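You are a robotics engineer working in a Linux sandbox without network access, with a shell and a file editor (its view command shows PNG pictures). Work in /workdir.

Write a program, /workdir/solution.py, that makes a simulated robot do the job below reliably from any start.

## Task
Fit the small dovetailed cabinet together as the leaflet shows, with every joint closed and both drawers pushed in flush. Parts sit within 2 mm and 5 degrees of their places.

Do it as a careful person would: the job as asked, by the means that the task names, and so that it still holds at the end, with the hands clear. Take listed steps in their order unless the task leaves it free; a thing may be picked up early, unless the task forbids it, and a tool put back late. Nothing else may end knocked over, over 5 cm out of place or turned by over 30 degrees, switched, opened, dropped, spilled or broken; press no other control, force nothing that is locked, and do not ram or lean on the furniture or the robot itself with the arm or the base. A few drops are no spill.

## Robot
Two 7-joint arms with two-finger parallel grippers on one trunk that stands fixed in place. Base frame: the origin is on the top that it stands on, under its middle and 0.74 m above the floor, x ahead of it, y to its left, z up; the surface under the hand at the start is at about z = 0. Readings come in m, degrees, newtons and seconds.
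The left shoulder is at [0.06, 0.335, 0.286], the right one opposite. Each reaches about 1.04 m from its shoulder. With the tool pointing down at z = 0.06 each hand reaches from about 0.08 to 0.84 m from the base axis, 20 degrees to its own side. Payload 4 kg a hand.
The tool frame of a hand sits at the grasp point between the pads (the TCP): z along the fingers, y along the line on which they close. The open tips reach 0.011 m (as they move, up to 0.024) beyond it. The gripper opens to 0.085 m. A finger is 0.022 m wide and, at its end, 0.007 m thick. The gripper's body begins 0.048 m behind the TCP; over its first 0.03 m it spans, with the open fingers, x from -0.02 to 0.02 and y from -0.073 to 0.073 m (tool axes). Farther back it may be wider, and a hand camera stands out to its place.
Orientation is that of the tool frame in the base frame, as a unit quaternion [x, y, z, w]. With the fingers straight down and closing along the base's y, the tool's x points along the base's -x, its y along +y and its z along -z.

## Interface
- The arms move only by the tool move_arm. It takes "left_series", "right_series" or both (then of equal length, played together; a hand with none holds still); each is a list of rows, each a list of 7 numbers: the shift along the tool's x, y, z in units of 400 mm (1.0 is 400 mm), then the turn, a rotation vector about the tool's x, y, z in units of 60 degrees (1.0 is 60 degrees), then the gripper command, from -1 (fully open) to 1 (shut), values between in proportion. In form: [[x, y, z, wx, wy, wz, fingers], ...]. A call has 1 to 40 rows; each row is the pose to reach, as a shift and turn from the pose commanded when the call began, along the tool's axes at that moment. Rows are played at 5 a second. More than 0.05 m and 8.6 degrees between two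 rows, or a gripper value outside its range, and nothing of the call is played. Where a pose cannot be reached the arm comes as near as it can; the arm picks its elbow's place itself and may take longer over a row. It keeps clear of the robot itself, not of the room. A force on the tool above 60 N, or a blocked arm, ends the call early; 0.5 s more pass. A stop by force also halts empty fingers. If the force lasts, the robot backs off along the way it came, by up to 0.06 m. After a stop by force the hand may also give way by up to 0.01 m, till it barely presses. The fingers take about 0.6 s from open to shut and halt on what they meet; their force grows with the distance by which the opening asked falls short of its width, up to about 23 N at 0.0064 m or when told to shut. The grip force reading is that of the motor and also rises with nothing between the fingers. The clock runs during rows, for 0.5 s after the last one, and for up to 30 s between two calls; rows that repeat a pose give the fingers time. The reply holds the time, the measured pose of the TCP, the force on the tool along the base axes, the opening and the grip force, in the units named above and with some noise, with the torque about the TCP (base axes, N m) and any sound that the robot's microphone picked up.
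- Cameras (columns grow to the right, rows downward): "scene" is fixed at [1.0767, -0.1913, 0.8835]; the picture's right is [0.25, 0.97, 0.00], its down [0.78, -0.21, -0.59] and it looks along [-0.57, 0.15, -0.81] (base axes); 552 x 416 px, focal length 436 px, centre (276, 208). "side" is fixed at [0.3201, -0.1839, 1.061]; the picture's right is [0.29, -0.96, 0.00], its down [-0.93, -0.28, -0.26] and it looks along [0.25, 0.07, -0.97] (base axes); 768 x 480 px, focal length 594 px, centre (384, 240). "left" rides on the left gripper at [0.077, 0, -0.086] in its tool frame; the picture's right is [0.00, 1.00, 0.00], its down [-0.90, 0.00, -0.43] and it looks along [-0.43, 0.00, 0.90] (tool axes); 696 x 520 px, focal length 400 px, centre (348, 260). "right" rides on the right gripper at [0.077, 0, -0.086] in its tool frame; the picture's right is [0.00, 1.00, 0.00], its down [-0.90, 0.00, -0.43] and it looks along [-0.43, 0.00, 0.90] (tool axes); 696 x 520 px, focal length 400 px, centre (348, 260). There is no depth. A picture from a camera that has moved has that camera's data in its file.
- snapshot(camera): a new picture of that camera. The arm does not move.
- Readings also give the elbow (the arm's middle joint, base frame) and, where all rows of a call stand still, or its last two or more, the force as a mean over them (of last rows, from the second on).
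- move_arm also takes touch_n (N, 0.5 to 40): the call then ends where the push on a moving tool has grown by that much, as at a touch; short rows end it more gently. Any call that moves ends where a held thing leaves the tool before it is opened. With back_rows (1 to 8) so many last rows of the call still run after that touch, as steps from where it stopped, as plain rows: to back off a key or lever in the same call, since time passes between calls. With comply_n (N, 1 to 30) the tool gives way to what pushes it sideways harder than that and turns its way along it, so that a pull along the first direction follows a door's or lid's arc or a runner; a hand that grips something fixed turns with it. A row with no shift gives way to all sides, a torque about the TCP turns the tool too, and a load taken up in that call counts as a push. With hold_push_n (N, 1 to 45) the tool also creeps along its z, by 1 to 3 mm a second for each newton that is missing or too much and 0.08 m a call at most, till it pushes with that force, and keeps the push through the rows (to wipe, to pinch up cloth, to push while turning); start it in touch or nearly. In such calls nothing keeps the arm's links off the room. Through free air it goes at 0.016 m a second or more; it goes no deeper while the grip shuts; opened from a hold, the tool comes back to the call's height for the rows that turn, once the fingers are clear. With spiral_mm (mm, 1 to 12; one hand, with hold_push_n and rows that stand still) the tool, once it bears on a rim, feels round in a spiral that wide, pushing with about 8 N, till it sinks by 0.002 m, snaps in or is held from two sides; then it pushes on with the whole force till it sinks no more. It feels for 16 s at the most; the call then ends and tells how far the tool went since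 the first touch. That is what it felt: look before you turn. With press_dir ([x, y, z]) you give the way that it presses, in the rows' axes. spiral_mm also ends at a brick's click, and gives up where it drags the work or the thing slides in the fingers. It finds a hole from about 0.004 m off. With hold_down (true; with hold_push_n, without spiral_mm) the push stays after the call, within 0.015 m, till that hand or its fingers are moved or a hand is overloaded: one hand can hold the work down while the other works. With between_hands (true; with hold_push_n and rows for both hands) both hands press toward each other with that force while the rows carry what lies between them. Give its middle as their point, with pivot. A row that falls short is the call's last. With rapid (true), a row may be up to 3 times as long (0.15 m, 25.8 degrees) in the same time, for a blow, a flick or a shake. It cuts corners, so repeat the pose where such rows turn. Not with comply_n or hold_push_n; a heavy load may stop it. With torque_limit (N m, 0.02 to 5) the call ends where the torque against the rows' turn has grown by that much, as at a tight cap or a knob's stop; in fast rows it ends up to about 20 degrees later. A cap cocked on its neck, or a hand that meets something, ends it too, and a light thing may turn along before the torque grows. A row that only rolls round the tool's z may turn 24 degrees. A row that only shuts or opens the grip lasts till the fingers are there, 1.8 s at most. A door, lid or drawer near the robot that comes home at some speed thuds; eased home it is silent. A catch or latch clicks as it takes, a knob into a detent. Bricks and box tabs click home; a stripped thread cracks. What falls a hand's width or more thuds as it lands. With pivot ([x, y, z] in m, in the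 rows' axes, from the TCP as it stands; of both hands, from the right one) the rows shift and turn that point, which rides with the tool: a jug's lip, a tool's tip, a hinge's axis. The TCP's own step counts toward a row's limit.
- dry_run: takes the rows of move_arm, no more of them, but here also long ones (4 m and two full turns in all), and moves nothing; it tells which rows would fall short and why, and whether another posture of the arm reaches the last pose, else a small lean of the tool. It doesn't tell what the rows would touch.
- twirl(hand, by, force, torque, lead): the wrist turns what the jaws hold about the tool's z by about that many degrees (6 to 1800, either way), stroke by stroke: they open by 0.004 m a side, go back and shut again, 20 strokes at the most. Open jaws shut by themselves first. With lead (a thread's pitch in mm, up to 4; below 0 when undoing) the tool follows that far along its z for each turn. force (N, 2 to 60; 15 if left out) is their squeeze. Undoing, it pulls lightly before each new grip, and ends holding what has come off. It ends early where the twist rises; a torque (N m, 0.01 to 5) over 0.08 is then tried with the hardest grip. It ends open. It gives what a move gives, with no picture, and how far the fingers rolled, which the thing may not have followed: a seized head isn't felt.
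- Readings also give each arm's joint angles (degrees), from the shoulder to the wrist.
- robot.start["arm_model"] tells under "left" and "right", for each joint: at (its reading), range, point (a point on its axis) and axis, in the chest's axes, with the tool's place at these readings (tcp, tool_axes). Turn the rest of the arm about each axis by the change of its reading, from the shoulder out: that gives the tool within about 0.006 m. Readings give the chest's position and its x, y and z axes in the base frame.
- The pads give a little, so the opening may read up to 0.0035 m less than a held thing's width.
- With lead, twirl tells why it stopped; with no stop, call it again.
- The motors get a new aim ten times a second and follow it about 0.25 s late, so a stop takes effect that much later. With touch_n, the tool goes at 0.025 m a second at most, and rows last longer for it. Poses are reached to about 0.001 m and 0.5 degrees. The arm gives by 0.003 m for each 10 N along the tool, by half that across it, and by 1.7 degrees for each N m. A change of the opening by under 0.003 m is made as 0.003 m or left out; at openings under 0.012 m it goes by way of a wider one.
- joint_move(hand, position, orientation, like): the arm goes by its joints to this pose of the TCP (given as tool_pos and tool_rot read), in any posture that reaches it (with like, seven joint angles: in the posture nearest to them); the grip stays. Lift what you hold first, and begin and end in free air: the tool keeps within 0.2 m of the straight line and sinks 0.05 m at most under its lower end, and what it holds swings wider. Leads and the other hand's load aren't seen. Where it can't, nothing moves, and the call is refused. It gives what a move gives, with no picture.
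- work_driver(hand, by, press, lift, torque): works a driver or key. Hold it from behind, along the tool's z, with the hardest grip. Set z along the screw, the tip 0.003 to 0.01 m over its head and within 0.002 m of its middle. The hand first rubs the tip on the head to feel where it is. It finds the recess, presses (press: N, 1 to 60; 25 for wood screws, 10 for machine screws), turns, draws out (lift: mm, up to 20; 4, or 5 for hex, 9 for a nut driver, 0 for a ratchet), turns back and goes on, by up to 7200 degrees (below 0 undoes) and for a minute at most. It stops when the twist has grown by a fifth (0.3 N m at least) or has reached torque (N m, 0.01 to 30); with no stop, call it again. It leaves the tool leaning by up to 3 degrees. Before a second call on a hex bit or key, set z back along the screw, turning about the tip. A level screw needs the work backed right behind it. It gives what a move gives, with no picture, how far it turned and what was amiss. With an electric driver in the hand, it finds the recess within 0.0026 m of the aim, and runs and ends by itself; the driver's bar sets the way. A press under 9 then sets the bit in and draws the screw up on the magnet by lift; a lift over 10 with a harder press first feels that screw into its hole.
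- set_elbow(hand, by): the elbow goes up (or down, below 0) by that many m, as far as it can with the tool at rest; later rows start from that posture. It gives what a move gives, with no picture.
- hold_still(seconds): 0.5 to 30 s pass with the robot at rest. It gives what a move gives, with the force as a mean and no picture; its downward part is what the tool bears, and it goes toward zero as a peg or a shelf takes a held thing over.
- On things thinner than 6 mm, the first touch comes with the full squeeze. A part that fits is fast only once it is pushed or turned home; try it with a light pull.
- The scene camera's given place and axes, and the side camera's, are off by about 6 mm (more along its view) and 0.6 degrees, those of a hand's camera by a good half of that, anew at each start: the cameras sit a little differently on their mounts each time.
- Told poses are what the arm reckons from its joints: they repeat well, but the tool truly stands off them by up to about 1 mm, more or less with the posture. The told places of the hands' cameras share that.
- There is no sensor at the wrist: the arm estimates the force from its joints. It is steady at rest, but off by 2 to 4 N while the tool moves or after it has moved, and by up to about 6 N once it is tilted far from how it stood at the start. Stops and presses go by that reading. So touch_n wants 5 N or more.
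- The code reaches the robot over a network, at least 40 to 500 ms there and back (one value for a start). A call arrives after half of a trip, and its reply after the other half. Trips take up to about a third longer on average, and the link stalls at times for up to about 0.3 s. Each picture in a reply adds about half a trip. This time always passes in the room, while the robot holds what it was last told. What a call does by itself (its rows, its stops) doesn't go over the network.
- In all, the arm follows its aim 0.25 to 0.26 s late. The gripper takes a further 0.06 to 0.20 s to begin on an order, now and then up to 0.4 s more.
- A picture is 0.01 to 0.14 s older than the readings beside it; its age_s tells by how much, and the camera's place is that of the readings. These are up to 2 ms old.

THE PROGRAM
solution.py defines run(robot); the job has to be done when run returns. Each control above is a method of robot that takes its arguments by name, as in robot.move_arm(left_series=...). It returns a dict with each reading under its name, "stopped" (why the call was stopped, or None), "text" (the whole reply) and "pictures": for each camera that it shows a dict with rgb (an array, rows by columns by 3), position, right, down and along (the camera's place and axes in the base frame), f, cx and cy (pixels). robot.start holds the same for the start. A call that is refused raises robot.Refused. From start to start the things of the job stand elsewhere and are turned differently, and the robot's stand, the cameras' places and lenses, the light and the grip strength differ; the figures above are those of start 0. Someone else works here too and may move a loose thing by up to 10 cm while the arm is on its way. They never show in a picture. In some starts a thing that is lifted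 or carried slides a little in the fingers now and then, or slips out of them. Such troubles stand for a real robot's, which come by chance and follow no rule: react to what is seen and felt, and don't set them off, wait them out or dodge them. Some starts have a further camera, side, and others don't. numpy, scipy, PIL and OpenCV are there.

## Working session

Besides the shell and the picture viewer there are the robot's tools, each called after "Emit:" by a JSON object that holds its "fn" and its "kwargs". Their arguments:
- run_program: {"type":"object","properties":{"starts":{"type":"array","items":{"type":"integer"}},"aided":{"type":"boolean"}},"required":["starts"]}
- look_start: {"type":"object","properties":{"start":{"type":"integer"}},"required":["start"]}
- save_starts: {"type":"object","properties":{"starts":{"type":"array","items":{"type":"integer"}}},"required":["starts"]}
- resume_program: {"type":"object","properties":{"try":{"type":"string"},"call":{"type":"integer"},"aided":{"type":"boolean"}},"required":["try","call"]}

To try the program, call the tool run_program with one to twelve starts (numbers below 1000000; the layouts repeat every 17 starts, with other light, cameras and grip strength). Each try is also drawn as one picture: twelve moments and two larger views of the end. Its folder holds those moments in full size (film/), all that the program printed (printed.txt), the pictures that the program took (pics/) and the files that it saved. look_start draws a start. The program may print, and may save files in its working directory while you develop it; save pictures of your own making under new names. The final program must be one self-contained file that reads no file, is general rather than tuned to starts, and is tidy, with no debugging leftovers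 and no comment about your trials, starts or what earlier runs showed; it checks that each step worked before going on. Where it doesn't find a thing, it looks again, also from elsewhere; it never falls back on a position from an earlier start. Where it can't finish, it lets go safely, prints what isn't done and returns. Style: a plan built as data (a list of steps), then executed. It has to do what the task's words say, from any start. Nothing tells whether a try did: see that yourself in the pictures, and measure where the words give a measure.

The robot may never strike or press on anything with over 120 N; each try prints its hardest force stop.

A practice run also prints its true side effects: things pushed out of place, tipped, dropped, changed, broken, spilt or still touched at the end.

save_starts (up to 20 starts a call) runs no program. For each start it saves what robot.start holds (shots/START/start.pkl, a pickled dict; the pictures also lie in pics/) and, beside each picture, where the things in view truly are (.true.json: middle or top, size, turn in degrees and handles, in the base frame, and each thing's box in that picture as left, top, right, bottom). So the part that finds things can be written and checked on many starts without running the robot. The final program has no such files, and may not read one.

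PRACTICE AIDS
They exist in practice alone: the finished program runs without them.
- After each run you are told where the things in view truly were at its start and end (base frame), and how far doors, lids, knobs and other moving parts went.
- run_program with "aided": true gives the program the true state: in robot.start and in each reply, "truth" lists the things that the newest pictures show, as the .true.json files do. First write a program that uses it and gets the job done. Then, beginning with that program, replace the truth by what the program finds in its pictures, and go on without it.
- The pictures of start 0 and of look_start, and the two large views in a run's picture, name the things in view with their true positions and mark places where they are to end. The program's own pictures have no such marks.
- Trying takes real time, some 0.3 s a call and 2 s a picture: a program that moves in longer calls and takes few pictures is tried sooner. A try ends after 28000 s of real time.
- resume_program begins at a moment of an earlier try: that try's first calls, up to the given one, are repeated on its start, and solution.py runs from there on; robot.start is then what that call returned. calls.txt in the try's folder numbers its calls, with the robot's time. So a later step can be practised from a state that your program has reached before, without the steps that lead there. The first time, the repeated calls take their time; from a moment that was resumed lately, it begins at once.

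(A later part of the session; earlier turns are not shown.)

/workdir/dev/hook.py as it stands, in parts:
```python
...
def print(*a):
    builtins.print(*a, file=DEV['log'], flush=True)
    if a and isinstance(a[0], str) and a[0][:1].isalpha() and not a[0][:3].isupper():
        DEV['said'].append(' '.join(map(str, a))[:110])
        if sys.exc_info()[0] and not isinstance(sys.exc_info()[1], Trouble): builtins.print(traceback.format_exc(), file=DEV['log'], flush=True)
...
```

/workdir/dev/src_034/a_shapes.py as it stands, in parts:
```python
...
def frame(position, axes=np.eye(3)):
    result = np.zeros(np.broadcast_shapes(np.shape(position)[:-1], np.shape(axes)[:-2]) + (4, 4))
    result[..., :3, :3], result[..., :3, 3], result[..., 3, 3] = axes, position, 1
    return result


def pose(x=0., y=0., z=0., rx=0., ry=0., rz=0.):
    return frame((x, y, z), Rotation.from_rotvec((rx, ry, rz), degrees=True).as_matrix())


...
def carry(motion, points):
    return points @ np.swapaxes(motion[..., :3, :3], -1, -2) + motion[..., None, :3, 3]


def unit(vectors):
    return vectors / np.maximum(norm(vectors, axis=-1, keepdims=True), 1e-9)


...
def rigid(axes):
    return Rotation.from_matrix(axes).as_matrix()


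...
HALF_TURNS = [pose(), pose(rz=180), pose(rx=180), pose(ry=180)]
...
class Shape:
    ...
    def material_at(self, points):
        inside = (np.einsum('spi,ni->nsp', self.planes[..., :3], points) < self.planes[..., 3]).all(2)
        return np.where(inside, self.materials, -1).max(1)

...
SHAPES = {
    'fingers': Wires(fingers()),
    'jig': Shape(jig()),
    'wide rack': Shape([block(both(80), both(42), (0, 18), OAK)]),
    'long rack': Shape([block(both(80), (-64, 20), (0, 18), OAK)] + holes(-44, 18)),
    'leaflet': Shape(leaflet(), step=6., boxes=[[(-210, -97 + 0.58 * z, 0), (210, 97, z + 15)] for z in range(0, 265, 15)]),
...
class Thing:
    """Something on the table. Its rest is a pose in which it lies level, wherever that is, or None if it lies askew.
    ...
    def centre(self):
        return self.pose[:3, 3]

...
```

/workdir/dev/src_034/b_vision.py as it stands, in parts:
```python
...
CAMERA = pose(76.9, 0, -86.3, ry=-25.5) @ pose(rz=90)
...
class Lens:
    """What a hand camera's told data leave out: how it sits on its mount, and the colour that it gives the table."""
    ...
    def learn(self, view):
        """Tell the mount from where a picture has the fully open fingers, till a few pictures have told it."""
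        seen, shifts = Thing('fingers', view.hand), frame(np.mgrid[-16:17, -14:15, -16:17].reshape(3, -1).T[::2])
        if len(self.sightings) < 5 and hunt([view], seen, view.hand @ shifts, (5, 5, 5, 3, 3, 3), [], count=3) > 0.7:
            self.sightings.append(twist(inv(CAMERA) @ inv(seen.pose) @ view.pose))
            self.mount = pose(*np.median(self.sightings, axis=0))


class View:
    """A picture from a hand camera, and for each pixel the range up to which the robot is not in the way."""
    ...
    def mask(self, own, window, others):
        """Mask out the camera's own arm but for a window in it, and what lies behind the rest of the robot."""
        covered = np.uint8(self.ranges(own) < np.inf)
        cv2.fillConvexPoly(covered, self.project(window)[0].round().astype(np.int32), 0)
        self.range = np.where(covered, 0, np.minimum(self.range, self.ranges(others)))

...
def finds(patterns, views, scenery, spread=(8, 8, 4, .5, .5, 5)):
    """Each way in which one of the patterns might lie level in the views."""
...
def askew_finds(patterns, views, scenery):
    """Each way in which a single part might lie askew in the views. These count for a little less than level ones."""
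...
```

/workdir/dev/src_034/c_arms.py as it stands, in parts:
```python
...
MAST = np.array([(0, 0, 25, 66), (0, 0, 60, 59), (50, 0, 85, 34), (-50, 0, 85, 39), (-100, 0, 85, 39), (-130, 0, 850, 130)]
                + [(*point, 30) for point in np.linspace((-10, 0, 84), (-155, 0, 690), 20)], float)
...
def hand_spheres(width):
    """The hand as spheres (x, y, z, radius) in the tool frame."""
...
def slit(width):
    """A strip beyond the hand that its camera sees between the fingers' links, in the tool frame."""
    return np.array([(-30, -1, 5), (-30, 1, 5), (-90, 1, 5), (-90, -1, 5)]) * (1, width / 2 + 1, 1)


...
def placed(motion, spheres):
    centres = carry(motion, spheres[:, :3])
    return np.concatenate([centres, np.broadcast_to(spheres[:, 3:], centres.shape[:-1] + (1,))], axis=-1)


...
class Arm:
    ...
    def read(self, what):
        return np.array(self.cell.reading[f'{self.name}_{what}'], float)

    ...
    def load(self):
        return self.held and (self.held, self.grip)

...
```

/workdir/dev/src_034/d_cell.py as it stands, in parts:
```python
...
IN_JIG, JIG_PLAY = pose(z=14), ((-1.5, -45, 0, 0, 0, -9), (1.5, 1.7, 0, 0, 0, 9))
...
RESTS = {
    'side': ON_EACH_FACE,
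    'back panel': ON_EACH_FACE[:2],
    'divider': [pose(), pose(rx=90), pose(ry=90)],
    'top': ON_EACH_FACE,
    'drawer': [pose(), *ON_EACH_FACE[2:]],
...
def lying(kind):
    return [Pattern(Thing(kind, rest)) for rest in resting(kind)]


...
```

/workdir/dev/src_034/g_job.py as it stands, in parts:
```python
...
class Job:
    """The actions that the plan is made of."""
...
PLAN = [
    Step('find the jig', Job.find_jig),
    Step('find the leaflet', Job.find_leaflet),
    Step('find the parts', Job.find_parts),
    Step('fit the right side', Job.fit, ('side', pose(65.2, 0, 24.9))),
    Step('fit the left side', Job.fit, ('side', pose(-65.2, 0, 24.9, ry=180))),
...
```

```bash
cd /workdir && cat src/c_arms.py; cat runs/034_start198/pics/257_left.json; ls dev | tr '\n' ' '
```

```text
# ----------------------------------------------------------------------------------- arms

FULL_OPENING = 85.
MARGIN = 18.
HOVER = 65.
SINKS, SLIDES = (np.array([pose(x, 0, z, ry=turn) for x in xs for z in np.arange(-9, 22, 1.5) for turn in range(-54, 55, 3)])
                 for xs in ([0], np.arange(-15, 16, 1.5)))
PARKED = np.array([0., -5, 0, 60, 0, 60, 0])
SWIVELS = np.array(list(itertools.product(np.arange(-90, 91, 10), both(1), both(1))), float).T
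MAST = np.array([(0, 0, 25, 66), (0, 0, 60, 59), (50, 0, 85, 34), (-50, 0, 85, 39), (-100, 0, 85, 39), (-130, 0, 850, 130)]
                + [(*point, 30) for point in np.linspace((-10, 0, 84), (-155, 0, 690), 20)], float)


def fingertip(width):
    """How far the tips reach beyond the tool point at this opening."""
    return 11 + 57.15 * (np.sqrt(1 - (width / 114.3 - 0.103) ** 2) - 0.767)


def hand_spheres(width):
    """The hand as spheres (x, y, z, radius) in the tool frame."""
    tip, pad = fingertip(width), width / 2
    finger = [(x, pad + 3.3, tip - back, 3.3) for x in (-7.7, -2.6, 2.6, 7.7) for back in (3.3, 9)]
    finger += [(x, pad + 6.3, tip - back, 6.3) for x in both(4.7) for back in (12, 19, 26, 33)]
    finger += [(x, pad + 24, tip - 47, 10) for x in both(5)]
    finger += [(x, *point, 8) for x in (-11.5, 0, 11.5) for point in np.linspace((pad + 8, tip - 42), (13, -80), 4)]
    finger += [(0, *point, 15) for point in np.linspace((pad + 24, tip - 55), (52 + width / 8, -66 - width / 5), 3)]
    body = [(0, y, -68, 20) for y in (-20, 0, 20)] + [(0, 0, z, 41) for z in (-125, -160, -200, -240)]
    body += [(-42, y, z, 19) for y in both(8) for z in (-95, -112)] + [(83, 0, -100, 24), (55, 0, -117, 14)]
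    body += [(62, y, -156, 26) for y in both(22)]
    return np.array(finger + [(x, -y, z, radius) for x, y, z, radius in finger] + body)


def slit(width):
    """A strip beyond the hand that its camera sees between the fingers' links, in the tool frame."""
    return np.array([(-30, -1, 5), (-30, 1, 5), (-90, 1, 5), (-90, -1, 5)]) * (1, width / 2 + 1, 1)


def as_spheres(points):
    return np.insert(points, 3, 0, axis=1)


def placed(motion, spheres):
    centres = carry(motion, spheres[:, :3])
    return np.concatenate([centres, np.broadcast_to(spheres[:, 3:], centres.shape[:-1] + (1,))], axis=-1)


def clearance(spheres, things, balls=()):
    """For each row of spheres, its least distance from the table, the things and further spheres."""
    centres, radii = spheres[..., :3], spheres[..., 3]
    least = centres[..., 2] - radii
    for thing in things:
        local = carry(inv(thing.pose), centres)
        near = norm(local - local.clip(thing.shape.low, thing.shape.high), axis=-1) - radii < 60
        local, boxes = local[near][:, None], thing.shape.boxes
        beyond = np.maximum(boxes[:, 0] - local, local - boxes[:, 1])
        distance = norm(beyond.clip(0, None), axis=-1) + beyond.max(-1).clip(None, 0)
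        least[near] = np.minimum(least[near], distance.min(1, initial=99) - radii[near])
    if len(balls):
        distance, index = cKDTree(balls[:, :3]).query(centres, k=3)
        least = np.minimum(least, (distance - balls[index, 3]).min(-1) - radii)
    return least.min(-1)


class Linkage:
    """Forward and inverse kinematics of an arm whose joints roll and pitch by turns."""

    def __init__(self, model, chest):
        points, axes = 1000 * np.array(model['point'] + [model['tcp']]), unit(np.array(model['axis'] + model['tool_axes']))
        for joint in range(6, -1, -1):
            back = Rotation.from_rotvec(-model['at'][joint] * axes[joint], degrees=True).as_matrix()
            points[joint + 1:] = (points[joint + 1:] - points[joint]) @ back.T + points[joint]
            axes[joint + 1:] = axes[joint + 1:] @ back.T
        self.points, self.limits = points + 1000 * np.array(chest), np.array(model['range'])
        self.signs, self.tool_axes = np.sign(axes[:7].sum(1)), np.round(axes[7:].T)
        self.shoulder = np.r_[self.points[0, :2], self.points[1, 2]]
        self.lengths = np.diff(self.points[1::2, 2])

    def forward(self, postures):
        """The joints' places and the tool's pose."""
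        angles, axes = np.radians(postures) * self.signs, np.eye(3)
        places = [np.broadcast_to(self.points[0], angles.shape[:-1] + (3,))]
        for joint, link in enumerate(np.diff(self.points, axis=0)):
            axes = axes @ spin(2 - joint % 2, angles[..., joint])
            places.append(places[-1] + axes @ link)
        return np.stack(places, axis=-2), frame(places[-1], axes @ self.tool_axes)

    def inverse(self, tool):
        """A posture for each entry of SWIVELS, and how far each stays from its nearest joint limit."""
        swivel, shoulder_flip, wrist_flip = np.radians(SWIVELS[0])[:, None], SWIVELS[1], SWIVELS[2]
        upper, fore, hand = self.lengths
        aim = np.tile(tool[:3, 3], (len(swivel), 1))
        for _ in range(5):
            reach = aim - hand * tool[:3, 2] - self.shoulder
            span = norm(reach, axis=1, keepdims=True).clip(upper - fore + 10, upper + fore - 0.1)
            ahead = unit(reach)
            aside = unit(np.cross(Z, ahead))
            share = (upper ** 2 + span ** 2 - fore ** 2) / (2 * upper * span)
            up = share * ahead + np.sqrt(1 - share ** 2) * (np.cos(swivel) * np.cross(ahead, aside) + np.sin(swivel) * aside)
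            angles = [np.arctan2(shoulder_flip * up[:, 1], shoulder_flip * up[:, 0]), shoulder_flip * np.arccos(up[:, 2])]
            axes = spin(2, angles[0]) @ spin(1, angles[1])
            out = np.einsum('nji,nj->ni', axes, unit(span * ahead - upper * up))
            angles += [np.arctan2(out[:, 1], out[:, 0]), np.arccos(out[:, 2])]
            rest = np.swapaxes(axes @ spin(2, angles[2]) @ spin(1, angles[3]), 1, 2) @ tool[:3, :3] @ self.tool_axes.T
            angles += [np.arctan2(wrist_flip * rest[:, 1, 2], wrist_flip * rest[:, 0, 2]),
                       wrist_flip * np.arccos(rest[:, 2, 2].clip(-1, 1)),
                       np.arctan2(wrist_flip * rest[:, 2, 1], -wrist_flip * rest[:, 2, 0])]
            postures = np.degrees(np.stack(angles, axis=1)) * self.signs
            miss = tool[:3, 3] - self.forward(postures)[0][:, -1]
            aim += miss
        room = np.minimum(postures - self.limits[:, 0], self.limits[:, 1] - postures) * (1, 2, 1, 2, 1, 2, 1)
        return postures, np.where(norm(miss, axis=1) < 2, room.min(1), -99)

    def spheres(self, postures):
        """The moving links as spheres."""
        places = self.forward(postures)[0]
        shoulder, elbow, wrist = places[..., 1, :], places[..., 3, :], places[..., 5, :]
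        centres = np.concatenate([np.linspace(shoulder, elbow, 8, axis=-2)[..., 3:, :],
                                  np.linspace(elbow, wrist, 6, axis=-2)[..., 1:, :]], axis=-2)
        return np.insert(centres, 3, 54, axis=-1)

    @property
    def column(self):
        return np.array([(*self.shoulder[:2], height, 60) for height in range(20, 310, 36)])


class Arm:
    """One arm with its gripper and camera."""

    def __init__(self, cell, name):
        self.cell, self.name, self.lens = cell, name, Lens()
        self.linkage = Linkage(cell.reading['arm_model'][name], cell.reading['chest position'])
        self.lens.learn(self.view(cell.reading))
        self.aim, self.opening = self.pose, FULL_OPENING
        self.held = self.grip = self.anchor = self.span = None
        self.trail, self.visited, self.dead_ends, self.tried = [], [], [], []

    def read(self, what):
        return np.array(self.cell.reading[f'{self.name}_{what}'], float)

    @property
    def posture(self):
        return self.read('joint angles')

    @property
    def width(self):
        return 1000 * float(self.read('width'))

    @property
    def pose(self):
        return frame(1000 * self.read('tool_pos'), Rotation.from_quat(self.read('tool_rot')).as_matrix())

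    @property
    def parked(self):
        return self.pose[2, 3] > 700

    @property
    def other(self):
        return first(arm for arm in self.cell.arms if arm is not self)

    @property
    def edge_on(self):
        """Whether the camera has hardly more than the edge of what the hand holds."""
        return self.span < 15

    @property
    def load(self):
        return self.held and (self.held, self.grip)

    @property
    def spheres(self):
        return np.vstack([self.linkage.spheres(self.posture), placed(self.pose, hand_spheres(self.width))])

    def call(self, control, **arguments):
        """Use a control of the robot; returns why it stopped early, if it did."""
        try:
            self.cell.reading = getattr(self.cell.robot, control)(**arguments)
        except self.cell.robot.Refused as refusal:
            raise Refusal(f'the {self.name} arm refused {control}: {refusal}') from refusal
        if part := self.held:
            part.pose = self.pose @ self.grip
            if self.width < self.span - 2.5:
                self.held, self.aim, self.trail = None, self.pose, self.trail or [pose(z=HOVER) @ self.pose]
                part.pose = frame((*part.centre[:2], 15), part.pose[:3, :3])
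                part.lose()
                self.forget()
                raise Trouble(f'the {part.kind} slipped out of the {self.name} hand')
        return self.cell.reading['stopped']

    def forget(self):
        """Forget the postures and the grips that have not worked."""
        self.dead_ends, self.tried = [], []

    def view(self, reply):
        return View(reply['pictures'][self.name], self.pose[:3, 3], self.lens)

    def look(self):
        view = self.view(self.cell.robot.snapshot(camera=self.name))
        if self.opening == FULL_OPENING:
            self.lens.learn(view)
        view.mask(self.spheres, carry(view.hand, slit(self.width)), self.cell.rest_of_robot(self))
        if self.held:
            self.held.pose = view.hand @ self.grip
        return view

    def line(self, goal, step=15., **options):
        """Move the tool straight to a pose, by about step in each row; returns why it stopped early, if it did."""
        start, change = self.aim, twist(inv(self.aim) @ goal)
        count = int(np.ceil(max(norm(change[:3]), 3 * norm(change[3:])) / step).clip(1, 39))
        shares = np.minimum(np.arange(1, count + 2) / count, 1)
        rows = np.insert(np.outer(shares, change / np.repeat((400, 60), 3)), 6, 1 - 2 * self.opening / FULL_OPENING, axis=1)
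        stop = self.call('move_arm', **{f'{self.name}_series': rows.tolist()}, **options)
        self.aim = goal
        if stop := stop or (gap(goal, self.pose)[0] > 7 and 'it falls short'):
            done = twist(inv(start) @ self.pose) @ change / max(change @ change, 1e-6)
            self.aim = start @ pose(*np.clip(done, 0, 1) * change)
            if gap(self.aim, self.pose)[0] > 5:
                self.aim = self.pose
        return stop

    def fingers(self, opening):
        self.opening = float(np.clip(opening, 0, FULL_OPENING))
        self.line(self.aim)

    def advance(self, goal, step):
        """Feel straight ahead into a tight place, and remember the way out."""
        self.trail.append(self.aim)
        if stop := self.line(goal, step, touch_n=9):
            raise Trouble(f'the {self.name} hand met something: {stop}')

    def back_out(self, keep=0):
        while len(self.trail) > keep:
            goal = self.trail.pop()
            if gap(self.aim, goal)[0] > 0.5 and (stop := self.line(goal, 8)):
                raise Trouble(f'the {self.name} hand does not come away: {stop}')

    def take(self, part, grip):
        self.held, self.grip, self.anchor, self.span = part, grip, grip, self.width
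        part.rest = part.fixture = part.home = None

    def let_go(self):
        self.held, self.trail = None, [self.aim @ pose(z=-HOVER)]
        self.fingers(self.width + 12)
        self.back_out()

    def follow(self, view, *others):
        """Measure how the held part sits in the fingers: as it did, or sunk under its weight, or slid some other way.

        The hand's own picture tells little of a shift along its line of sight, and least for a part that it has edge on.
        Without other views such a shift alone never counts as a slide.
        """
        def pinch_along(direction):
            return frame(pinch[:3, 3], pinch[:3, :3]) @ pose(ry=heading_of((direction @ pinch[:3, :3])[::-2]))

        part, things, pinch = self.held, self.cell.things, view.hand @ pose(z=fingertip(self.span) - 8)
        part.pose, plumb, views = view.hand @ self.anchor, pinch_along(-Z), [view, *others]
        start, line_of_sight = inv(plumb) @ part.pose, pinch_along(part.centre - view.pose[:3, 3])
        spread = (1.5, .3, 1.5, .3, 2, .3) if others else (.5, .3, .1, .3, .5, .3)
        fit(views, [Group([part], line_of_sight, spread)], things, (4, 3, 2, 2))
        grade, gain = edge_grade(views, [part], things), 0.25 if self.edge_on and not others else 0.1
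        for slides, aside in ((SINKS, 0.3), (SLIDES, 2)):
            if grade < 0.8:
                before, index = part.pose, view.edges_in_sight(part, things)
                _, pixels, normals, weights = view.outline(part, index)
                slid = hunt(views, part, plumb @ slides @ start, (max(aside, spread[0]), .3, 2, .3, 3, .3), things, pivot=plumb)
                moved = abs(((view.outline(part, index)[1] - pixels) * normals).sum(1)) > 4
                if slid > grade + gain and (others or weights @ moved > 0.7 or grade < 0.38):
                    grade, self.anchor = slid, inv(view.hand) @ part.pose
                else:
                    part.pose = before
        self.grip = inv(view.hand) @ part.pose
        if grade < 0.38:
            raise Trouble(f'the {part.kind} is not to be made out in the hand')

    @staticmethod
    def body(width, load=None):
        """The hand and what it holds, given as (thing, grip), as spheres in the tool frame."""
        spheres = hand_spheres(width)
        if load:
            points = carry(load[1], np.vstack([load[0].shape.edge[::4], load[0].shape.face[::6]]))
            spheres = np.vstack([spheres, as_spheres(points)])
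        return spheres

    def room(self, postures, body):
        """For each posture the whole arm's clearance from known things, and its height over the unknown ones."""
        spheres = np.concatenate([self.linkage.spheres(postures), placed(self.linkage.forward(postures)[1], body)], axis=-2)
        return np.c_[clearance(spheres, self.cell.obstacles(self.held), self.cell.rest_of_robot(self)),
                     (spheres[..., 2] - spheres[..., 3]).min(-1) - self.cell.floor]

    def stance(self, poses, start=None, reserved=None):
        """The easiest posture at the first pose from which the arm can go straight through the others, and its cost."""
        postures, room = (np.array(values) for values in zip(*map(self.linkage.inverse, poses)))
        room, jump = room.min(0), abs(np.diff(postures, axis=0)).max((0, 2), initial=0)
        way = abs(postures[0] - (self.posture if start is None else start))
        bend = abs(postures[..., [3, 5]]).min((0, 2))
        costs = (0.25 * abs(SWIVELS[0]) + 0.06 * way.max(1) + 0.02 * way.sum(1) + 0.1 * jump
                 + (25 - room).clip(0, None) + (30 - bend).clip(0, None) + (abs(postures[0, :, 0]) - 90).clip(0, None))
        tried = abs(postures[0] - np.reshape(self.dead_ends, (-1, 1, 7)))[..., :4].max(2).min(0, initial=99) < 15
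        usable = np.flatnonzero((room > 7) & (jump < 50) & (bend > 12) & ~tried)
        for index in usable[costs[usable].argsort()]:
            links = self.linkage.spheres(postures[:, index])
            if clearance(links, self.cell.obstacles(self.held), self.cell.stand if reserved is None else reserved).min() > 20:
                return postures[0, index], costs[index]
        return None, np.inf

    def route(self, goal):
        """Postures that lead to the goal with nothing in the way, by way of recent ones and ones higher up; or None."""
        body, random = self.body(max(self.width, self.opening), self.load), np.random.default_rng(len(self.dead_ends))
        ends = np.array([self.posture, goal])
        wanted, places = self.room(ends, body) - 2, self.linkage.forward(ends)[1][:, :3, 3]
        nodes = [*ends, *self.visited[-8:]]
        for scatter, share, lift in itertools.product((0, 6, 12, 20, 30), (0, 0.5, 1), (0.04, 0.1, 0.18, 0.3, 0.6, 1)):
            node = ends[0] + share * (ends[1] - ends[0]) + random.normal(0, scatter, 7)
            node[1::2] += lift * (PARKED - node)[1::2]
            nodes.append(node.clip(*(self.linkage.limits - both(5)).T))
        nodes = np.array(nodes)

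        def free(postures):
            away = norm(self.linkage.forward(postures)[1][:, None, :3, 3] - places, axis=2)
            return (self.room(postures, body) > (wanted + 0.2 * away[..., None]).min(1).clip(None, MARGIN)).all(1)

        @functools.cache
        def passable(a, b):
            postures = np.linspace(nodes[a], nodes[b], int(abs(nodes[b] - nodes[a]).max() / 1.5) + 3)
            tools = self.linkage.forward(postures)[1][:, :3, 3]
            return (norm(tools - np.linspace(tools[0], tools[-1], len(tools)), axis=1).max() < 180
                    and tools[:, 2].min() > tools[[0, -1], 2].min() - 40 and free(postures[::5]).all() and free(postures).all())

        nodes = np.vstack([ends, nodes[2:][free(nodes[2:])]])
        heights = self.linkage.forward(nodes)[1][:, 2, 3] * bool(self.held)
        costs = 25 + norm(nodes[:, None] - nodes, axis=2) + 0.5 * (heights - 150).clip(0, None)
        while (previous := dijkstra(costs, indices=1, return_predecessors=True)[1])[0] >= 0:
            path = [0]
            while path[-1] != 1:
                path.append(previous[path[-1]])
            if not (blocked := first(edge for edge in zip(path, path[1:]) if not passable(*sorted(edge)))):
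                return list(nodes[path[1:]])
            costs[blocked] = costs[blocked[::-1]] = np.inf

    def travel(self, choose):
        """Go to the posture that choose() gives, asking again while it proves to be a dead end."""
        self.back_out()
        for _ in range(5):
            if (goal := choose()) is None:
                raise Trouble(f'the {self.name} arm does not reach')
            self.dead_ends.append(goal)
            if route := self.route(goal):
                break
        else:
            raise Trouble(f'the {self.name} arm has no free way')
        for start, end in zip([self.posture] + route, route):
            if abs(end - start).max() > 0.5:
                self.visited.append(start)
                self.swing(start, end)
        del self.dead_ends[-1:]

    def swing(self, start, end):
        """Move by the joints; a way that is long, or that the arm will not go at once, is gone in two halves."""
        way, tool = abs(end - start).max(), self.linkage.forward(end)[1]
        if way < 100:
            with contextlib.suppress(Refusal):
                stop = self.call('joint_move', hand=self.name, position=(tool[:3, 3] / 1000).tolist(), like=end.tolist(),
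                                 orientation=Rotation.from_matrix(tool[:3, :3]).as_quat().tolist())
                self.aim = self.pose if stop else tool
                if stop:
                    raise Trouble(f'the {self.name} arm was stopped on its way: {stop}')
                return
        if way < 6:
            raise Trouble(f'the {self.name} arm will not go on')
        self.swing(start, (start + end) / 2)
        self.swing((start + end) / 2, end)

    def go(self, poses):
        """Go to the first pose, in a posture from which the arm can go straight through the others."""
        self.travel(lambda: self.stance(poses)[0])

    def park(self):
        """Raise the arm out of the other one's way, turned aside as far as a wall demands."""
        if not self.parked:
            postures = np.array([(swing, *PARKED[1:6], self.posture[6].clip(-160, 160)) for swing in (0, 12, -12, 25, -25)])
            self.travel(lambda: postures[self.room(postures, self.body(self.opening, self.load))[:, 0].clip(None, 12).argmax()])

    def viewpoint(self, target, distances, elevations, headings=range(0, 360, 30)):
        """The easiest posture that aims the camera at the target, and its cost; earlier choices are preferred."""
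        body, things, best = self.body(FULL_OPENING), self.cell.obstacles(self.held), (None, np.inf)
        reserved = np.vstack([self.cell.stand] + [self.other.spheres + (0, 0, sink, 35) for sink in (10, -50) if self.other.held])
        choices = itertools.product(enumerate(distances), enumerate(elevations), headings)
        for (far, distance), (low, elevation), heading in choices:
            if 12 * (far + low) > best[1]:
                continue
            tool = frame(target) @ pose(rz=heading) @ pose(ry=90 + elevation) @ pose(z=-distance, rz=90) @ inv(CAMERA)
            spheres = placed(tool, body)
            if (clearance(spheres, things, reserved) > MARGIN and (spheres[:, 2] - spheres[:, 3]).min() > self.cell.floor + 10
                    and self.cell.in_sight(target, tool)):
                posture, cost = self.stance([tool], reserved=reserved)
                best = min(best, (posture, cost + 12 * (far + low)), key=lambda choice: choice[1])
        return best

    def look_at(self, *choices):
        self.travel(lambda: self.viewpoint(*choices)[0])
        self.line(self.aim)
        return self.look()


{"position": [0.1643, -0.0397, 0.2382], "right": [-0.8633, 0.5047, 0.0039], "down": [0.4697, 0.8005, 0.3722], "along": [0.1847, 0.3231, -0.9281], "f": 400.5, "cx": 348.0, "cy": 260.0, "age_s": 0.117}base.py c1.py c2.py c3.py d1.py dims.py e1.py e_job_old.txt ed.py f1.py f2.py f3.py f4.py f5.py f6.py fake.py fall.sh final_031.py final_034.py g1.py g2.py geo0.py h1.py h2.py h3.py h4.py h5.py h6.py h7.py h8.py hook.py i1.py k1.py k2.py k3.py kin0.py l1.py mouths.pkl off.py r1.py r2.py r3.py r4.py r5.py r6.py r7.py r8.py s1.sh s2.sh src_016 src_020 src_023 src_027 src_030 src_031 src_034 st1.py st2.py st3.py t1.py v1.py v2.py v3.py v4.py x1.py x2.py y1.py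 y10.py y11.py y12.py y13.py y14.py y15.py y16.py y17.py y18.py y19.py y2.py y20.py y3.py y4.py y5.py y6.py y7.py y8.py y9.py 
```

```bash
cd /workdir && cat dev/fake.py; echo ------; cat dev/f1.py; echo ------; cat dev/f6.py; echo -----; cat dev/y20.py; nproc; ls runs | awk -F_ '{print $1}' | uniq -c | tr '\n' ' '
```

```text
"""Offline stand-in for the robot: kinematics only, perception stubbed."""
exec(open('/workdir/dev/off.py').read())
import json, traceback
def layout(s):
    seen = {}
    for k in [x for x in map(int, os.listdir('/workdir/shots')) if x % 17 == s % 17]:
        for f in glob.glob(f'/workdir/shots/{k}/pics/*.true.json'):
            for t in json.load(open(f))['things']: seen[(t['name'], tuple(np.round(t['centre'], 2)))] = t
    by = {}
    for (n, _), t in seen.items():
        if all(norm(np.array(t['centre']) - o['centre']) > .01 for o in by.get(n, [])): by.setdefault(n, []).append(t)
    P = lambda t: pose(*1000 * np.array(t['centre']), rz=t['yaw'])
    b = P(by['cabinet bottom'][0]); J = b @ pose(z=-b[2, 3]); groups = []
    def fixture(name, at): return [Thing(k, at @ o, o) for k, o in FIXTURES[name].things] if 0 else None
    groups.append([Thing('jig', J), Thing('bottom', J @ pose(z=14))])
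    W, L = J @ pose(-230, -80), J @ pose(-230, 72)
    groups.append([Thing('wide rack', W), Thing('side', W @ pose(55, 0, 35.8)), Thing('side', W @ pose(-55, 0, 35.8, ry=180)), Thing('divider', W @ pose(z=28.7))])
    groups.append([Thing('long rack', L), Thing('back panel', L @ pose(z=27.7))])
    l = P(by['leaflet'][0]); groups.append([Thing('leaflet', l @ pose(z=-l[2, 3]))])
    for name, kind, z in (('cabinet top', 'top', 5), ('small drawer', 'drawer', 19.5), ('cabinet handle', 'handle', 14.5)):
        for t in by.get(name, []):
            p = P(t); rest = pose(z=z)
            if t['tilt'] > 45: rest = pose(z=8.6) @ pose(rx=103)
            p[2, 3] = 0; groups.append([Thing(kind, p @ rest, rest)])
    return groups
class Refused(Exception): pass
class Fake:
    Refused = Refused
    def __init__(s, n):
        s.start = pickle.load(open(f'/workdir/shots/{n}/start.pkl', 'rb')); s.r = dict(s.start); s.r['stopped'] = None
        s.L = {h: Linkage(s.start['arm_model'][h], s.start['chest position']) for h in ('left', 'right')}
        s.calls = 0; s.width = {}; s.notes = []; s.clock = 0
    def set(s, h, q, T):
        s.r = dict(s.r); s.r[h + '_joint angles'] = q; s.r[h + '_tool_pos'] = T[:3, 3] / 1000; s.r[h + '_tool_rot'] = Rotation.from_matrix(T[:3, :3]).as_quat(); s.calls += 1
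    def T(s, h): return frame(1000 * np.array(s.r[h + '_tool_pos']), Rotation.from_quat(s.r[h + '_tool_rot']).as_matrix())
    def joint_move(s, hand, position, like, orientation):
        q0, q1 = np.array(s.r[hand + '_joint angles']), np.array(like); p = s.L[hand].forward(np.linspace(q0, q1, 30))[1][:, :3, 3]
        d = unit(p[-1] - p[0]); off = norm(p - p[0] - np.outer(((p - p[0]) @ d).clip(0, norm(p[-1] - p[0])), d), axis=1).max(); sink = min(p[0, 2], p[-1, 2]) - p[:, 2].min()
        if off > 190 or sink > 45: s.notes.append('joint_move off %.0f sink %.0f' % (off, sink))
        s.set(hand, q1, frame(1000 * np.array(position), Rotation.from_quat(orientation).as_matrix())); return s.r
    def move_arm(s, **a):
        for h in ('left', 'right'):
            if h + '_series' not in a: continue
            T0, q = s.T(h), np.array(s.r[h + '_joint angles']); rows = np.array(a[h + '_series'])
            for row in rows[[len(rows) // 2, -1]]:
                T = T0 @ pose(*row[:6] * np.repeat((400, 60), 3)); P, room = s.L[h].inverse(T); k = (abs(P - q).max(1) + 1000 * (room < 1)).argmin()
                if room[k] < 1 or abs(P[k] - q).max() > 60: s.notes.append('line jump %.0f room %.0f at %s' % (abs(P[k] - q).max(), room[k], T[:3, 3].round()))
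                q = P[k]
            s.set(h, q, T); w = (1 - row[6]) / 2 * 85
            s.r[h + '_width'] = max(w, s.width.get(h, 0)) / 1000
            if w > 0: s.width[h] = 0
        return s.r
class Dummy:
    def __init__(s, arm): s.hand = arm.pose; s.pose = arm.pose @ CAMERA
def stub(n, groups=None):
    robot = Fake(n); groups = groups or layout(n); G = globals()
    def survey(c):
        c.walls = [Thing('wall', groups[0][0].pose @ pose(y=420))]
        for g in groups: c.add(g)
        c.jig, c.bottom = groups[0]; c.floor = 35.; groups[0][1].home = pose()
        c.engage(c.arms[0])
    Cell.find_jig = survey; Cell.find_leaflet = Cell.find_parts = lambda c: None
    Arm.look = lambda a: Dummy(a); G['fit'] = lambda *a, **k: None; G['edge_grade'] = lambda *a, **k: 0.9
    G['edge_evidence'] = lambda *a, **k: (9, 10); G['colour_grade'] = lambda *a, **k: (0.9, 0.9)
    return robot
------
exec(open('/workdir/dev/fake.py').read())
G=globals(); P=print
def sim(n,groups=None,verbose=False):
    robot=stub(n,groups); t0=time.time(); out=[]
    def measure(c,v,t,least=0): t.doubtful=False; return True
    Cell.measure=measure; Lens.learn=lambda l,v:None; Arm.follow=lambda a,*v:None; Cell.align=lambda c,v,o:v
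    def mc(view,at,mouth,scenery):
        if unit(view.pose[:3,3]-at[:3,3])@at[:3,2]<.45: return None
        for t in scenery:
            for m in MOUTHS.get(t.kind,()):
                if max(gap(t.pose@m.frame,at))<1: return .4
        return 0.
    G['mouth_contrast']=mc
    def seize(j,p,twin):
        out.append('%s:%s%d%s'%(p.part.kind[:4],p.arm.name[0],p.cost,'')); f=p.arm.fingers
        p.arm.fingers=lambda o:(robot.width.__setitem__(p.arm.name,p.grasp.width*(o==0)),f(o))
        try: _seize(j,p,twin)
        finally: del p.arm.fingers
    Job.seize=seize
    Job.put_down=lambda j,a,s:(out.append('PUT'),_put(j,a,s))
    Job.hand_over=lambda j,*a:(out.append('HAND'),_hand(j,*a))[1]
    Job.draw=lambda j,s:(out.append('RAKE:%s%d %s'%(s.arm.name[0],s.cost,s.way[-1][:3,3].round())),_draw(j,s))
    Job.witness=lambda j,a,p:(r:=_wit(j,a,p),out.append('W' if r else 'NOWIT'))[0]
    def pr(*a):
        if a[0][:3] in ('Tro','Not'): out.append(a[0])
        if sys.exc_info()[0] and not isinstance(sys.exc_info()[1],Trouble): out.append(traceback.format_exc()[-500:])
    G['print']=pr
    try: run(robot)
    except Exception: out.append(traceback.format_exc()[-600:])
    del G['print']; print(n,' '.join(out),robot.calls,'%.0fs'%(time.time()-t0),robot.notes,flush=True)
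_wit=Job.witness
_seize,_draw,_put,_hand=Job.seize,Job.draw,Job.put_down,Job.hand_over
if __name__=='__main__':
    for n in map(int,sys.argv[1:]): sim(n)
------
import sys
argv=sys.argv[1:]; sys.argv=['x']
exec(open('/workdir/dev/f1.py').read())
_route=Arm.route
def route(a,goal):
    r=_route(a,goal)
    if r and a.held:
        z=a.linkage.forward(np.array(r))[1][:,2,3].max(); d=abs(np.diff([a.posture]+r,axis=0)).max(1).sum()
        if z>230 or d>200: P('    ',a.held.kind,a.name,'z %.0f way %.0f'%(z,d))
    return r
Arm.route=route
for n in argv: sim(int(n))
-----
exec(open('/workdir/dev/off.py').read())
import re
for path in sorted(sum((glob.glob('/workdir/runs/'+g) for g in sys.argv[1:]),[])):
    R=Run(path); last=None; pend=[]; o=[]
    for l in open(path+'/log.txt'):
        if m:=re.match(r'  #\d+ . look (\d+)',l): last=int(m[1])
        if (m:=re.match(r'     measure side \[(.*)\]',l)): pend.append((last,np.array(m[1].split(),float)[:3]))
        if l.startswith('PICK') or l.startswith('====='): pend=[]
        if l.startswith('ORIENT side'):
            for i,p in pend[-2:]:
                v,th=R.view(i); t=min((t for t in th if t.kind=='side'),key=lambda t:norm(t.centre-p)); out={}
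                for k,turn in enumerate(HALF_TURNS):
                    for mo in MOUTHS['side']:
                        c=mouth_contrast(v,t.pose@turn@mo.frame,mo,th)
                        if c is not None: out[k]=c
                o.append('/'.join('%.1f'%c for c in sorted(out.values())[::-1][:2]))
            pend=[]
    print(path[14:],*o)
2
      1 002       1 003       1 004       1 006       1 007       2 008      12 009       1 010       1 011       4 012       8 013       1 014       1 015      10 016       1 017       1 018       1 019       6 020       8 021       4 022      10 023       6 025       8 026       8 027       6 028       8 029       6 030      12 031       2 032      12 033      12 034       2 035 
```

```bash
cd /workdir && cat > dev/n1.py <<'E'
exec(open('/workdir/dev/off.py').read())
import json
D='/workdir/runs/034_start198/pics/'
LENS={}
def raw(name,D=D,width=85):
    arm=name.split('_')[1]
    j=json.load(open(D+name+'.json')); j['rgb']=cv2.imread(D+name+'.png')[:,:,::-1]
    axes=rigid(np.array([j[n] for n in('right','down','along')]).T); tp=(frame(1000*np.array(j['position']),axes)@inv(CAMERA))[:3,3]
    new=(D,arm) not in LENS; L=LENS.setdefault((D,arm),Lens()); v=View(j,tp,L)
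    if width==85: L.learn(v)
    v.mask(placed(v.hand,hand_spheres(width)),carry(v.hand,slit(width)),MAST)
    return v
def scene():
    J=pose(294.5,70,0,rz=-90); B=J@IN_JIG
    th=[Thing('jig',J),Thing('bottom',B)]+[Thing(s.arguments[0],B@s.arguments[1]) for s in PLAN if s.action is Job.fit and s.arguments[0]!='drawer']
    th+=[Thing('wide rack',J@pose(-230,-80)),Thing('long rack',J@pose(-230,72)),Thing('leaflet',pose(630,160,0,rz=-89)),Thing('drawer',pose(123,8,19.5,rz=-26),pose(z=19.5))]
    return th
if __name__=='__main__':
    names=sorted(os.path.basename(f)[:-4] for f in glob.glob(D+'*.png'))
    for arm in('left','right'):
        for n in [n for n in names if n.endswith(arm)][:2]: v=raw(n); v.likeness
    th=scene()
    for pair in (('257_left','262_left'),('266_left',),('269_left',),('294_right','298_right'),('320_right','324_right')):
        vs=[raw(n) for n in pair]; t=time.time()
        for tag,c in (('level',list(finds(lying('drawer'),vs,th))),('askew',list(askew_finds(lying('drawer'),vs,th)) if len(vs)>1 else [])):
            for f in sorted(c,key=lambda f:-f.support)[:2]:
                p=f.things[0]; print(pair,tag,'%.1f %.2f'%(f.support,f.grade),p.centre.round(),'up',p.pose[2,:3],'under %.1f'%p.underside,'%.0fs'%(time.time()-t))
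E
python3 dev/n1.py
```

```text
('257_left', '262_left') level -1.1 0.31 [ 85. -16.  14.] up [ 0. -0.  1.] under -6.0 20s
('257_left', '262_left') level -3.2 0.25 [108. -21.  21.] up [ 0.  0. -1.] under 1.3 20s
('257_left', '262_left') askew 0.9 0.44 [118.   8.  21.] up [-0.    0.03 -1.  ] under 0.6 20s
('257_left', '262_left') askew 0.8 0.43 [118.   8.  21.] up [-0.    0.03 -1.  ] under 0.6 20s
('266_left',) level -1.2 0.31 [187.  37.  28.] up [ 1.  0. -0.] under 0.3 1s
('266_left',) level -1.5 0.29 [187.  37.  28.] up [ 1.  0. -0.] under 0.2 1s
('269_left',) level -2.2 0.18 [109. -22.  19.] up [ 0. -0. -1.] under -0.0 1s
('269_left',) level -2.4 0.12 [108. -22.  19.] up [ 0. -0. -1.] under -0.2 1s
('294_right', '298_right') level -3.4 0.09 [107. -24.  19.] up [-0. -0. -1.] under -0.9 8s
('294_right', '298_right') level -3.7 0.06 [110. -20.  18.] up [-0. -0. -1.] under -1.5 8s
('294_right', '298_right') askew 4.4 0.88 [117.   5.  19.] up [-0.01 -0.02  1.  ] under -1.3 8s
('294_right', '298_right') askew -0.3 0.35 [116.   4.  18.] up [ 0.02 -0.03 -1.  ] under -2.9 8s
('320_right', '324_right') level -1.1 0.00 [339.  19.  27.] up [ 0. -1.  0.] under -3.4 24s
('320_right', '324_right') level -1.9 0.07 [344.  13.  29.] up [ 0. -1. -0.] under -1.5 24s
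('320_right', '324_right') askew -0.9 0.33 [119.   5.  20.] up [-0.02 -0.02 -1.  ] under 0.1 24s
('320_right', '324_right') askew -1.2 0.15 [346.  20.  29.] up [ 0.15 -0.96 -0.22] under -8.0 24s
```

```bash
cd /workdir && cat dev/fall.sh; echo ----; for f in f2 f3 f4 f5; do echo "== $f"; cat dev/$f.py; done; cat > dev/n2.py <<'E'
exec(open('/workdir/dev/off.py').read())
from scipy.spatial import ConvexHull
for kind in RESTS:
    s=SHAPES[kind]; P=np.random.default_rng(0).uniform(s.low,s.high,(60000,3)); com=P[s.material_at(P)>=0].mean(0)
    H=ConvexHull(s.corners); eq=H.equations; hts=-(eq[:,:3]@com+eq[:,3])
    # quasi-static basins: descend the support function from random directions
    D=unit(np.random.default_rng(1).normal(size=(1500,3))); V=s.corners[H.vertices]-com; rnd=np.random.default_rng(2)
    for step in np.r_[np.full(120,.03),np.full(40,.008),np.full(30,.002)]:
        T=unit(D[:,None]+step*unit(rnd.normal(size=(len(D),8,3)))); T=np.concatenate([D[:,None],T],1)
        D=T[np.arange(len(D)),(T@V.T).max(2).argmin(1)]
    out=[]
    for d in D:
        for o in out:
            if o[0]@d>.99: o[1]+=1; break
        else: out.append([d,1])
    print(kind,'com',com.round(1))
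    for d,n in sorted(out,key=lambda o:-o[1]):
        if n>7: print('   down',d.round(2),'%.1f%%'%(n/15),'h %.1f'%(V@d).max(),'nearest rest %.0f deg'%min(np.degrees(np.arccos(min(1,-(r@t)[2,:3]@d))) for r in RESTS[kind] for t in (HALF_TURNS if kind in('back panel','divider') else HALF_TURNS[:2] if kind=='handle' else HALF_TURNS[:1])))
E
python3 dev/n2.py
```

```text
#!/bin/bash
cd /workdir; s=${1:-f1}
OMP_NUM_THREADS=1 python3 dev/$s.py 0 1 2 3 4 5 6 7 8 > /tmp/f1a.txt 2>&1 & OMP_NUM_THREADS=1 python3 dev/$s.py 9 10 11 12 13 14 15 16 > /tmp/f1b.txt 2>&1; wait; cat /tmp/f1a.txt /tmp/f1b.txt | cut -c1-400
----
== f2
exec(open('/workdir/dev/fake.py').read())
import collections
_route=Arm.route
def route(a,goal):
    try: return _route(a,goal)
    except Trouble:
        body=a.body(max(a.width,a.opening),a.load); e=np.array([a.posture,goal]); P('  ROUTE',a.name,e.round(),a.room(e,body).round().tolist(),a.linkage.forward(e)[1][:,:3,3].round().tolist())
        for q in e:
            sp=placed(a.linkage.forward(q)[1],body); P('    ',[(t.kind,round(float(clearance(sp,[t])))) for t in a.cell.obstacles(a.held) if clearance(sp,[t])<clearance(sp,[])],'robot',clearance(sp,[],a.cell.rest_of_robot(a)).round(),'low',clearance(sp,[]).round())
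        raise
Arm.route=route
_tr=Job.transfer
def transfer(s,parts,home):
    r=_tr(s,parts,home)
    if r: return r
    joint=JOINTS[parts[0].kind]
    for arm in s.cell.arms:
        c=collections.defaultdict(list)
        for grasp,part,twin in itertools.product(grasps(joint),parts,joint.twins):
            grip=inv(grasp.tool)@frame((0,0,0),home[:3,:3]); tool=part.pose@twin@inv(grip); lean=round(np.degrees(np.arccos(-tool[2,2])))
            st=''
            if not s.picking(arm,part,tool,grasp.width): st+='P'
            if arm.stance([tool@pose(z=-HOVER),tool,pose(z=HOVER)@tool])[0] is None: st+='s'
            way=s.placing(part,home,grip,grasp.width)
            if not way: st+='L'
            elif arm.stance(way)[0] is None: st+='t'
            c[st].append(round(twist(grasp.tool@pose(rx=180))[3]) if 0 else lean)
        P('  NONE',parts[0].kind,parts[0].centre.round(),arm.name,{k:sorted(set(v)) for k,v in c.items()})
Job.transfer=transfer
exec(open('/workdir/dev/f1.py').read().split('\n',1)[1])
== f3
exec(open('/workdir/dev/fake.py').read())
H=[('side',pose(65.2,0,24.9)),('side',pose(-65.2,0,24.9,ry=180)),('back panel',pose(0,21.8,24.85)),('divider',pose(0,-5.7,24.45)),('top',pose(0,0,49.8)),('handle',pose(0,0,62.1)),('drawer',pose(32,-12,24.5)),('drawer',pose(-32,-12,24.5))]
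def desc(p,pl=None,tw=np.eye(4)):
    T=p.part.pose@inv(p.grasp.grip); s='%s%d w%.0f l%.0f'%(p.arm.name[0],p.cost,p.grasp.width,np.degrees(np.arccos(-T[2,2])))
    if pl: s+='/%.0f'%np.degrees(np.arccos(-(pl.home@inv(p.grasp.grip@tw))[2,2]))
    return s+' g%s'%p.grasp.grip[[0,2],3].round().astype(int).tolist()
for n in map(int,sys.argv[1:]):
    robot=stub(n); Cell.calibrate=lambda c,arm:setattr(arm.lens,'calibrated',True); t0=time.time(); out=[]
    cell=Cell(robot); cell.survey(); cell.of_kind('bottom')[0].home=pose()
    for kind,home in H:
        pl=Place(cell,kind,home); t1=time.time()
        c=[t for p in pl.spares if (t:=pl.transfer(p,pl.holds(p)))]
        if c: p,tw=min(c,key=lambda t:t[0].cost); part=p.part; out.append(kind[:4]+':'+desc(p,pl,tw))
        else:
            part=pl.spares[0]; d=pl.detour(part)
            if d:
                out.append(kind[:4]+':DETOUR '+desc(d[0])+str(twist(d[1]).round())); part.pose=d[1]; p,tw=pl.transfer(part,pl.holds(part)); out[-1]+=' then '+desc(p,pl,tw)
            else: out.append(kind[:4]+':NONE')
        if time.time()-t1>8: out[-1]+=' %.0fs'%(time.time()-t1)
        part.pose,part.home,part.fixture=pl.seat(),home,cell.jig
    print(n,' | '.join(out if n==0 else out[4:]),'%.0fs'%(time.time()-t0),flush=True)
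== f4
import sys
argv=sys.argv[1:]; sys.argv=['x']
exec(open('/workdir/dev/f1.py').read())
_push=Job.push
def push(j,kind,home):
    cell,place=j.cell,Place(j.cell,kind,home); drawer=place.part
    def tool(finger, short): return place.seat(pose(y=-short)) @ finger
    P('jig',twist(cell.jig.pose),'proud',place.proud)
    for arm,lean,turn in itertools.product(cell.arms,(-15,0,10,25,40,55),(0,180)):
        finger = pose(*KNOB, rx=lean) @ pose(rx=180) @ pose(rz=90 + turn)
        finger = finger @ pose(x=-11 * np.sign(finger[1, 0]), z=-fingertip(0))
        way = [tool(finger, place.proud + 6) @ pose(z=-HOVER), tool(finger, place.proud + 6), tool(finger, 0)]
        P(arm.name,lean,turn,'clear',clearance(placed(np.array(way), hand_spheres(0)), cell.obstacles(drawer), cell.stand).round(1),'stand',clearance(placed(np.array(way), hand_spheres(0)), [], cell.stand).round(1),clearance(placed(way[0], hand_spheres(FULL_OPENING)), cell.obstacles(), cell.stand).round(1),arm.stance(way)[1])
    if home is LEFT_DRAWER[1]: raise SystemExit
    _push(j,kind,home)
for i,s in enumerate(PLAN):
    if s.action is _push: PLAN[i]=s._replace(action=push)
sim(int(argv[0]))
== f5
import sys
argv=sys.argv[1:]; sys.argv=['x']
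exec(open('/workdir/dev/f1.py').read())
# square / inspect feasibility on every layout: pretend the cabinet has crept
_sq=Job.square
def square(j):
    m=j.cell.jig.pose@pose(y=-3)@inv(j.cell.jig.pose)
    for t in j.cell.cluster(j.cell.jig)[1:]: t.pose=m@t.pose
    _sq(j); P('   squared',j.cell.creep)
_gl=Cell.glance
def glance(c,*a):
    r=_gl(c,*a)
    if not r: P('   no glance',a[0].round(),a[2])
    return r
Cell.glance=glance
for i,s in enumerate(PLAN):
    if s.action is _sq: PLAN[i]=s._replace(action=square)
for n in argv: sim(int(n))
side com [ 0.1 -0.8  0. ]
   down [ 1.  0. -0.] 43.9% h 4.9 nearest rest 0 deg
   down [-1.  0. -0.] 41.0% h 5.1 nearest rest 0 deg
   down [-0. -0.  1.] 4.2% h 29.6 nearest rest 0 deg
   down [-0. -1. -0.] 3.9% h 29.2 nearest rest 0 deg
   down [ 0.  0. -1.] 3.6% h 29.7 nearest rest 0 deg
   down [-0.  1. -0.] 3.3% h 30.8 nearest rest 0 deg
back panel com [ 0.3 -0.  -0.1]
   down [-0.   -0.99 -0.12] 42.8% h 4.3 nearest rest 7 deg
   down [-0.  1.  0.] 42.5% h 1.9 nearest rest 0 deg
   down [ 0. -0. -1.] 3.4% h 19.8 nearest rest 0 deg
   down [-0.  0.  1.] 2.5% h 19.9 nearest rest 0 deg
   down [ 0.   -0.99  0.17] 0.9% h 5.2 nearest rest 10 deg
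   down [-0.    0.98 -0.21] 0.9% h 6.0 nearest rest 12 deg
   down [-0.   -0.94  0.35] 0.5% h 8.8 nearest rest 21 deg
divider com [ 0.  -0.1 -0.1]
   down [ 1.  0. -0.] 43.9% h 3.8 nearest rest 0 deg
   down [-1. -0.  0.] 41.1% h 3.9 nearest rest 0 deg
   down [-0. -0.  1.] 4.2% h 22.9 nearest rest 0 deg
   down [ 0.  0. -1.] 3.9% h 22.7 nearest rest 0 deg
   down [-0. -1. -0.] 3.6% h 24.2 nearest rest 0 deg
   down [-0.  1. -0.] 3.1% h 24.4 nearest rest 0 deg
top com [ 0.3 -0.1  0. ]
   down [-0.  0. -1.] 45.6% h 5.1 nearest rest 0 deg
   down [-0. -0.  1.] 40.3% h 5.0 nearest rest 0 deg
   down [0. 1. 0.] 5.3% h 30.1 nearest rest 0 deg
   down [-0. -1.  0.] 5.1% h 30.0 nearest rest 0 deg
   down [-1. -0.  0.] 1.0% h 70.3 nearest rest 0 deg
   down [1. 0. 0.] 0.9% h 69.7 nearest rest 0 deg
drawer com [ 0.1  3.5 -3.3]
   down [ 0.  0. -1.] 32.4% h 16.2 nearest rest 0 deg
   down [-0.  0.  1.] 18.1% h 22.8 nearest rest 0 deg
   down [-0.  1. -0.] 12.8% h 26.5 nearest rest 0 deg
   down [1.   0.01 0.  ] 12.3% h 27.3 nearest rest 0 deg
   down [-1.    0.01  0.  ] 12.1% h 27.5 nearest rest 0 deg
   down [-0.5  -0.87 -0.  ] 3.8% h 32.4 nearest rest 60 deg
   down [ 0.   -0.74  0.67] 3.8% h 31.2 nearest rest 48 deg
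   down [ 0.5  -0.87 -0.  ] 3.7% h 32.3 nearest rest 60 deg
   down [ 0. -1. -0.] 0.9% h 33.9 nearest rest 90 deg
handle com [ 0.1 -0.   6.7]
   down [ 0.    1.   -0.04] 35.7% h 6.0 nearest rest 2 deg
   down [-0.   -1.   -0.04] 34.8% h 5.9 nearest rest 2 deg
   down [-0.  0.  1.] 16.4% h 7.8 nearest rest 90 deg
   down [ 0.  0. -1.] 2.9% h 21.2 nearest rest 0 deg
   down [-0.    0.88  0.47] 1.4% h 7.9 nearest rest 28 deg
   down [ 0.  -0.8  0.6] 1.2% h 8.3 nearest rest 37 deg
   down [-0.   -0.93  0.38] 1.1% h 7.5 nearest rest 22 deg
   down [-0.88  0.   -0.47] 1.1% h 31.9 nearest rest 62 deg
   down [0.   0.98 0.2 ] 0.9% h 6.9 nearest rest 11 deg
   down [ 0.88 -0.   -0.47] 0.8% h 31.8 nearest rest 62 deg
   down [-0.   -0.21  0.98] 0.8% h 8.3 nearest rest 78 deg
   down [0.   0.77 0.63] 0.8% h 8.4 nearest rest 39 deg
   down [ 0.   -0.99  0.17] 0.7% h 6.7 nearest rest 10 deg
   down [-0.    0.16  0.99] 0.5% h 8.2 nearest rest 81 deg
```

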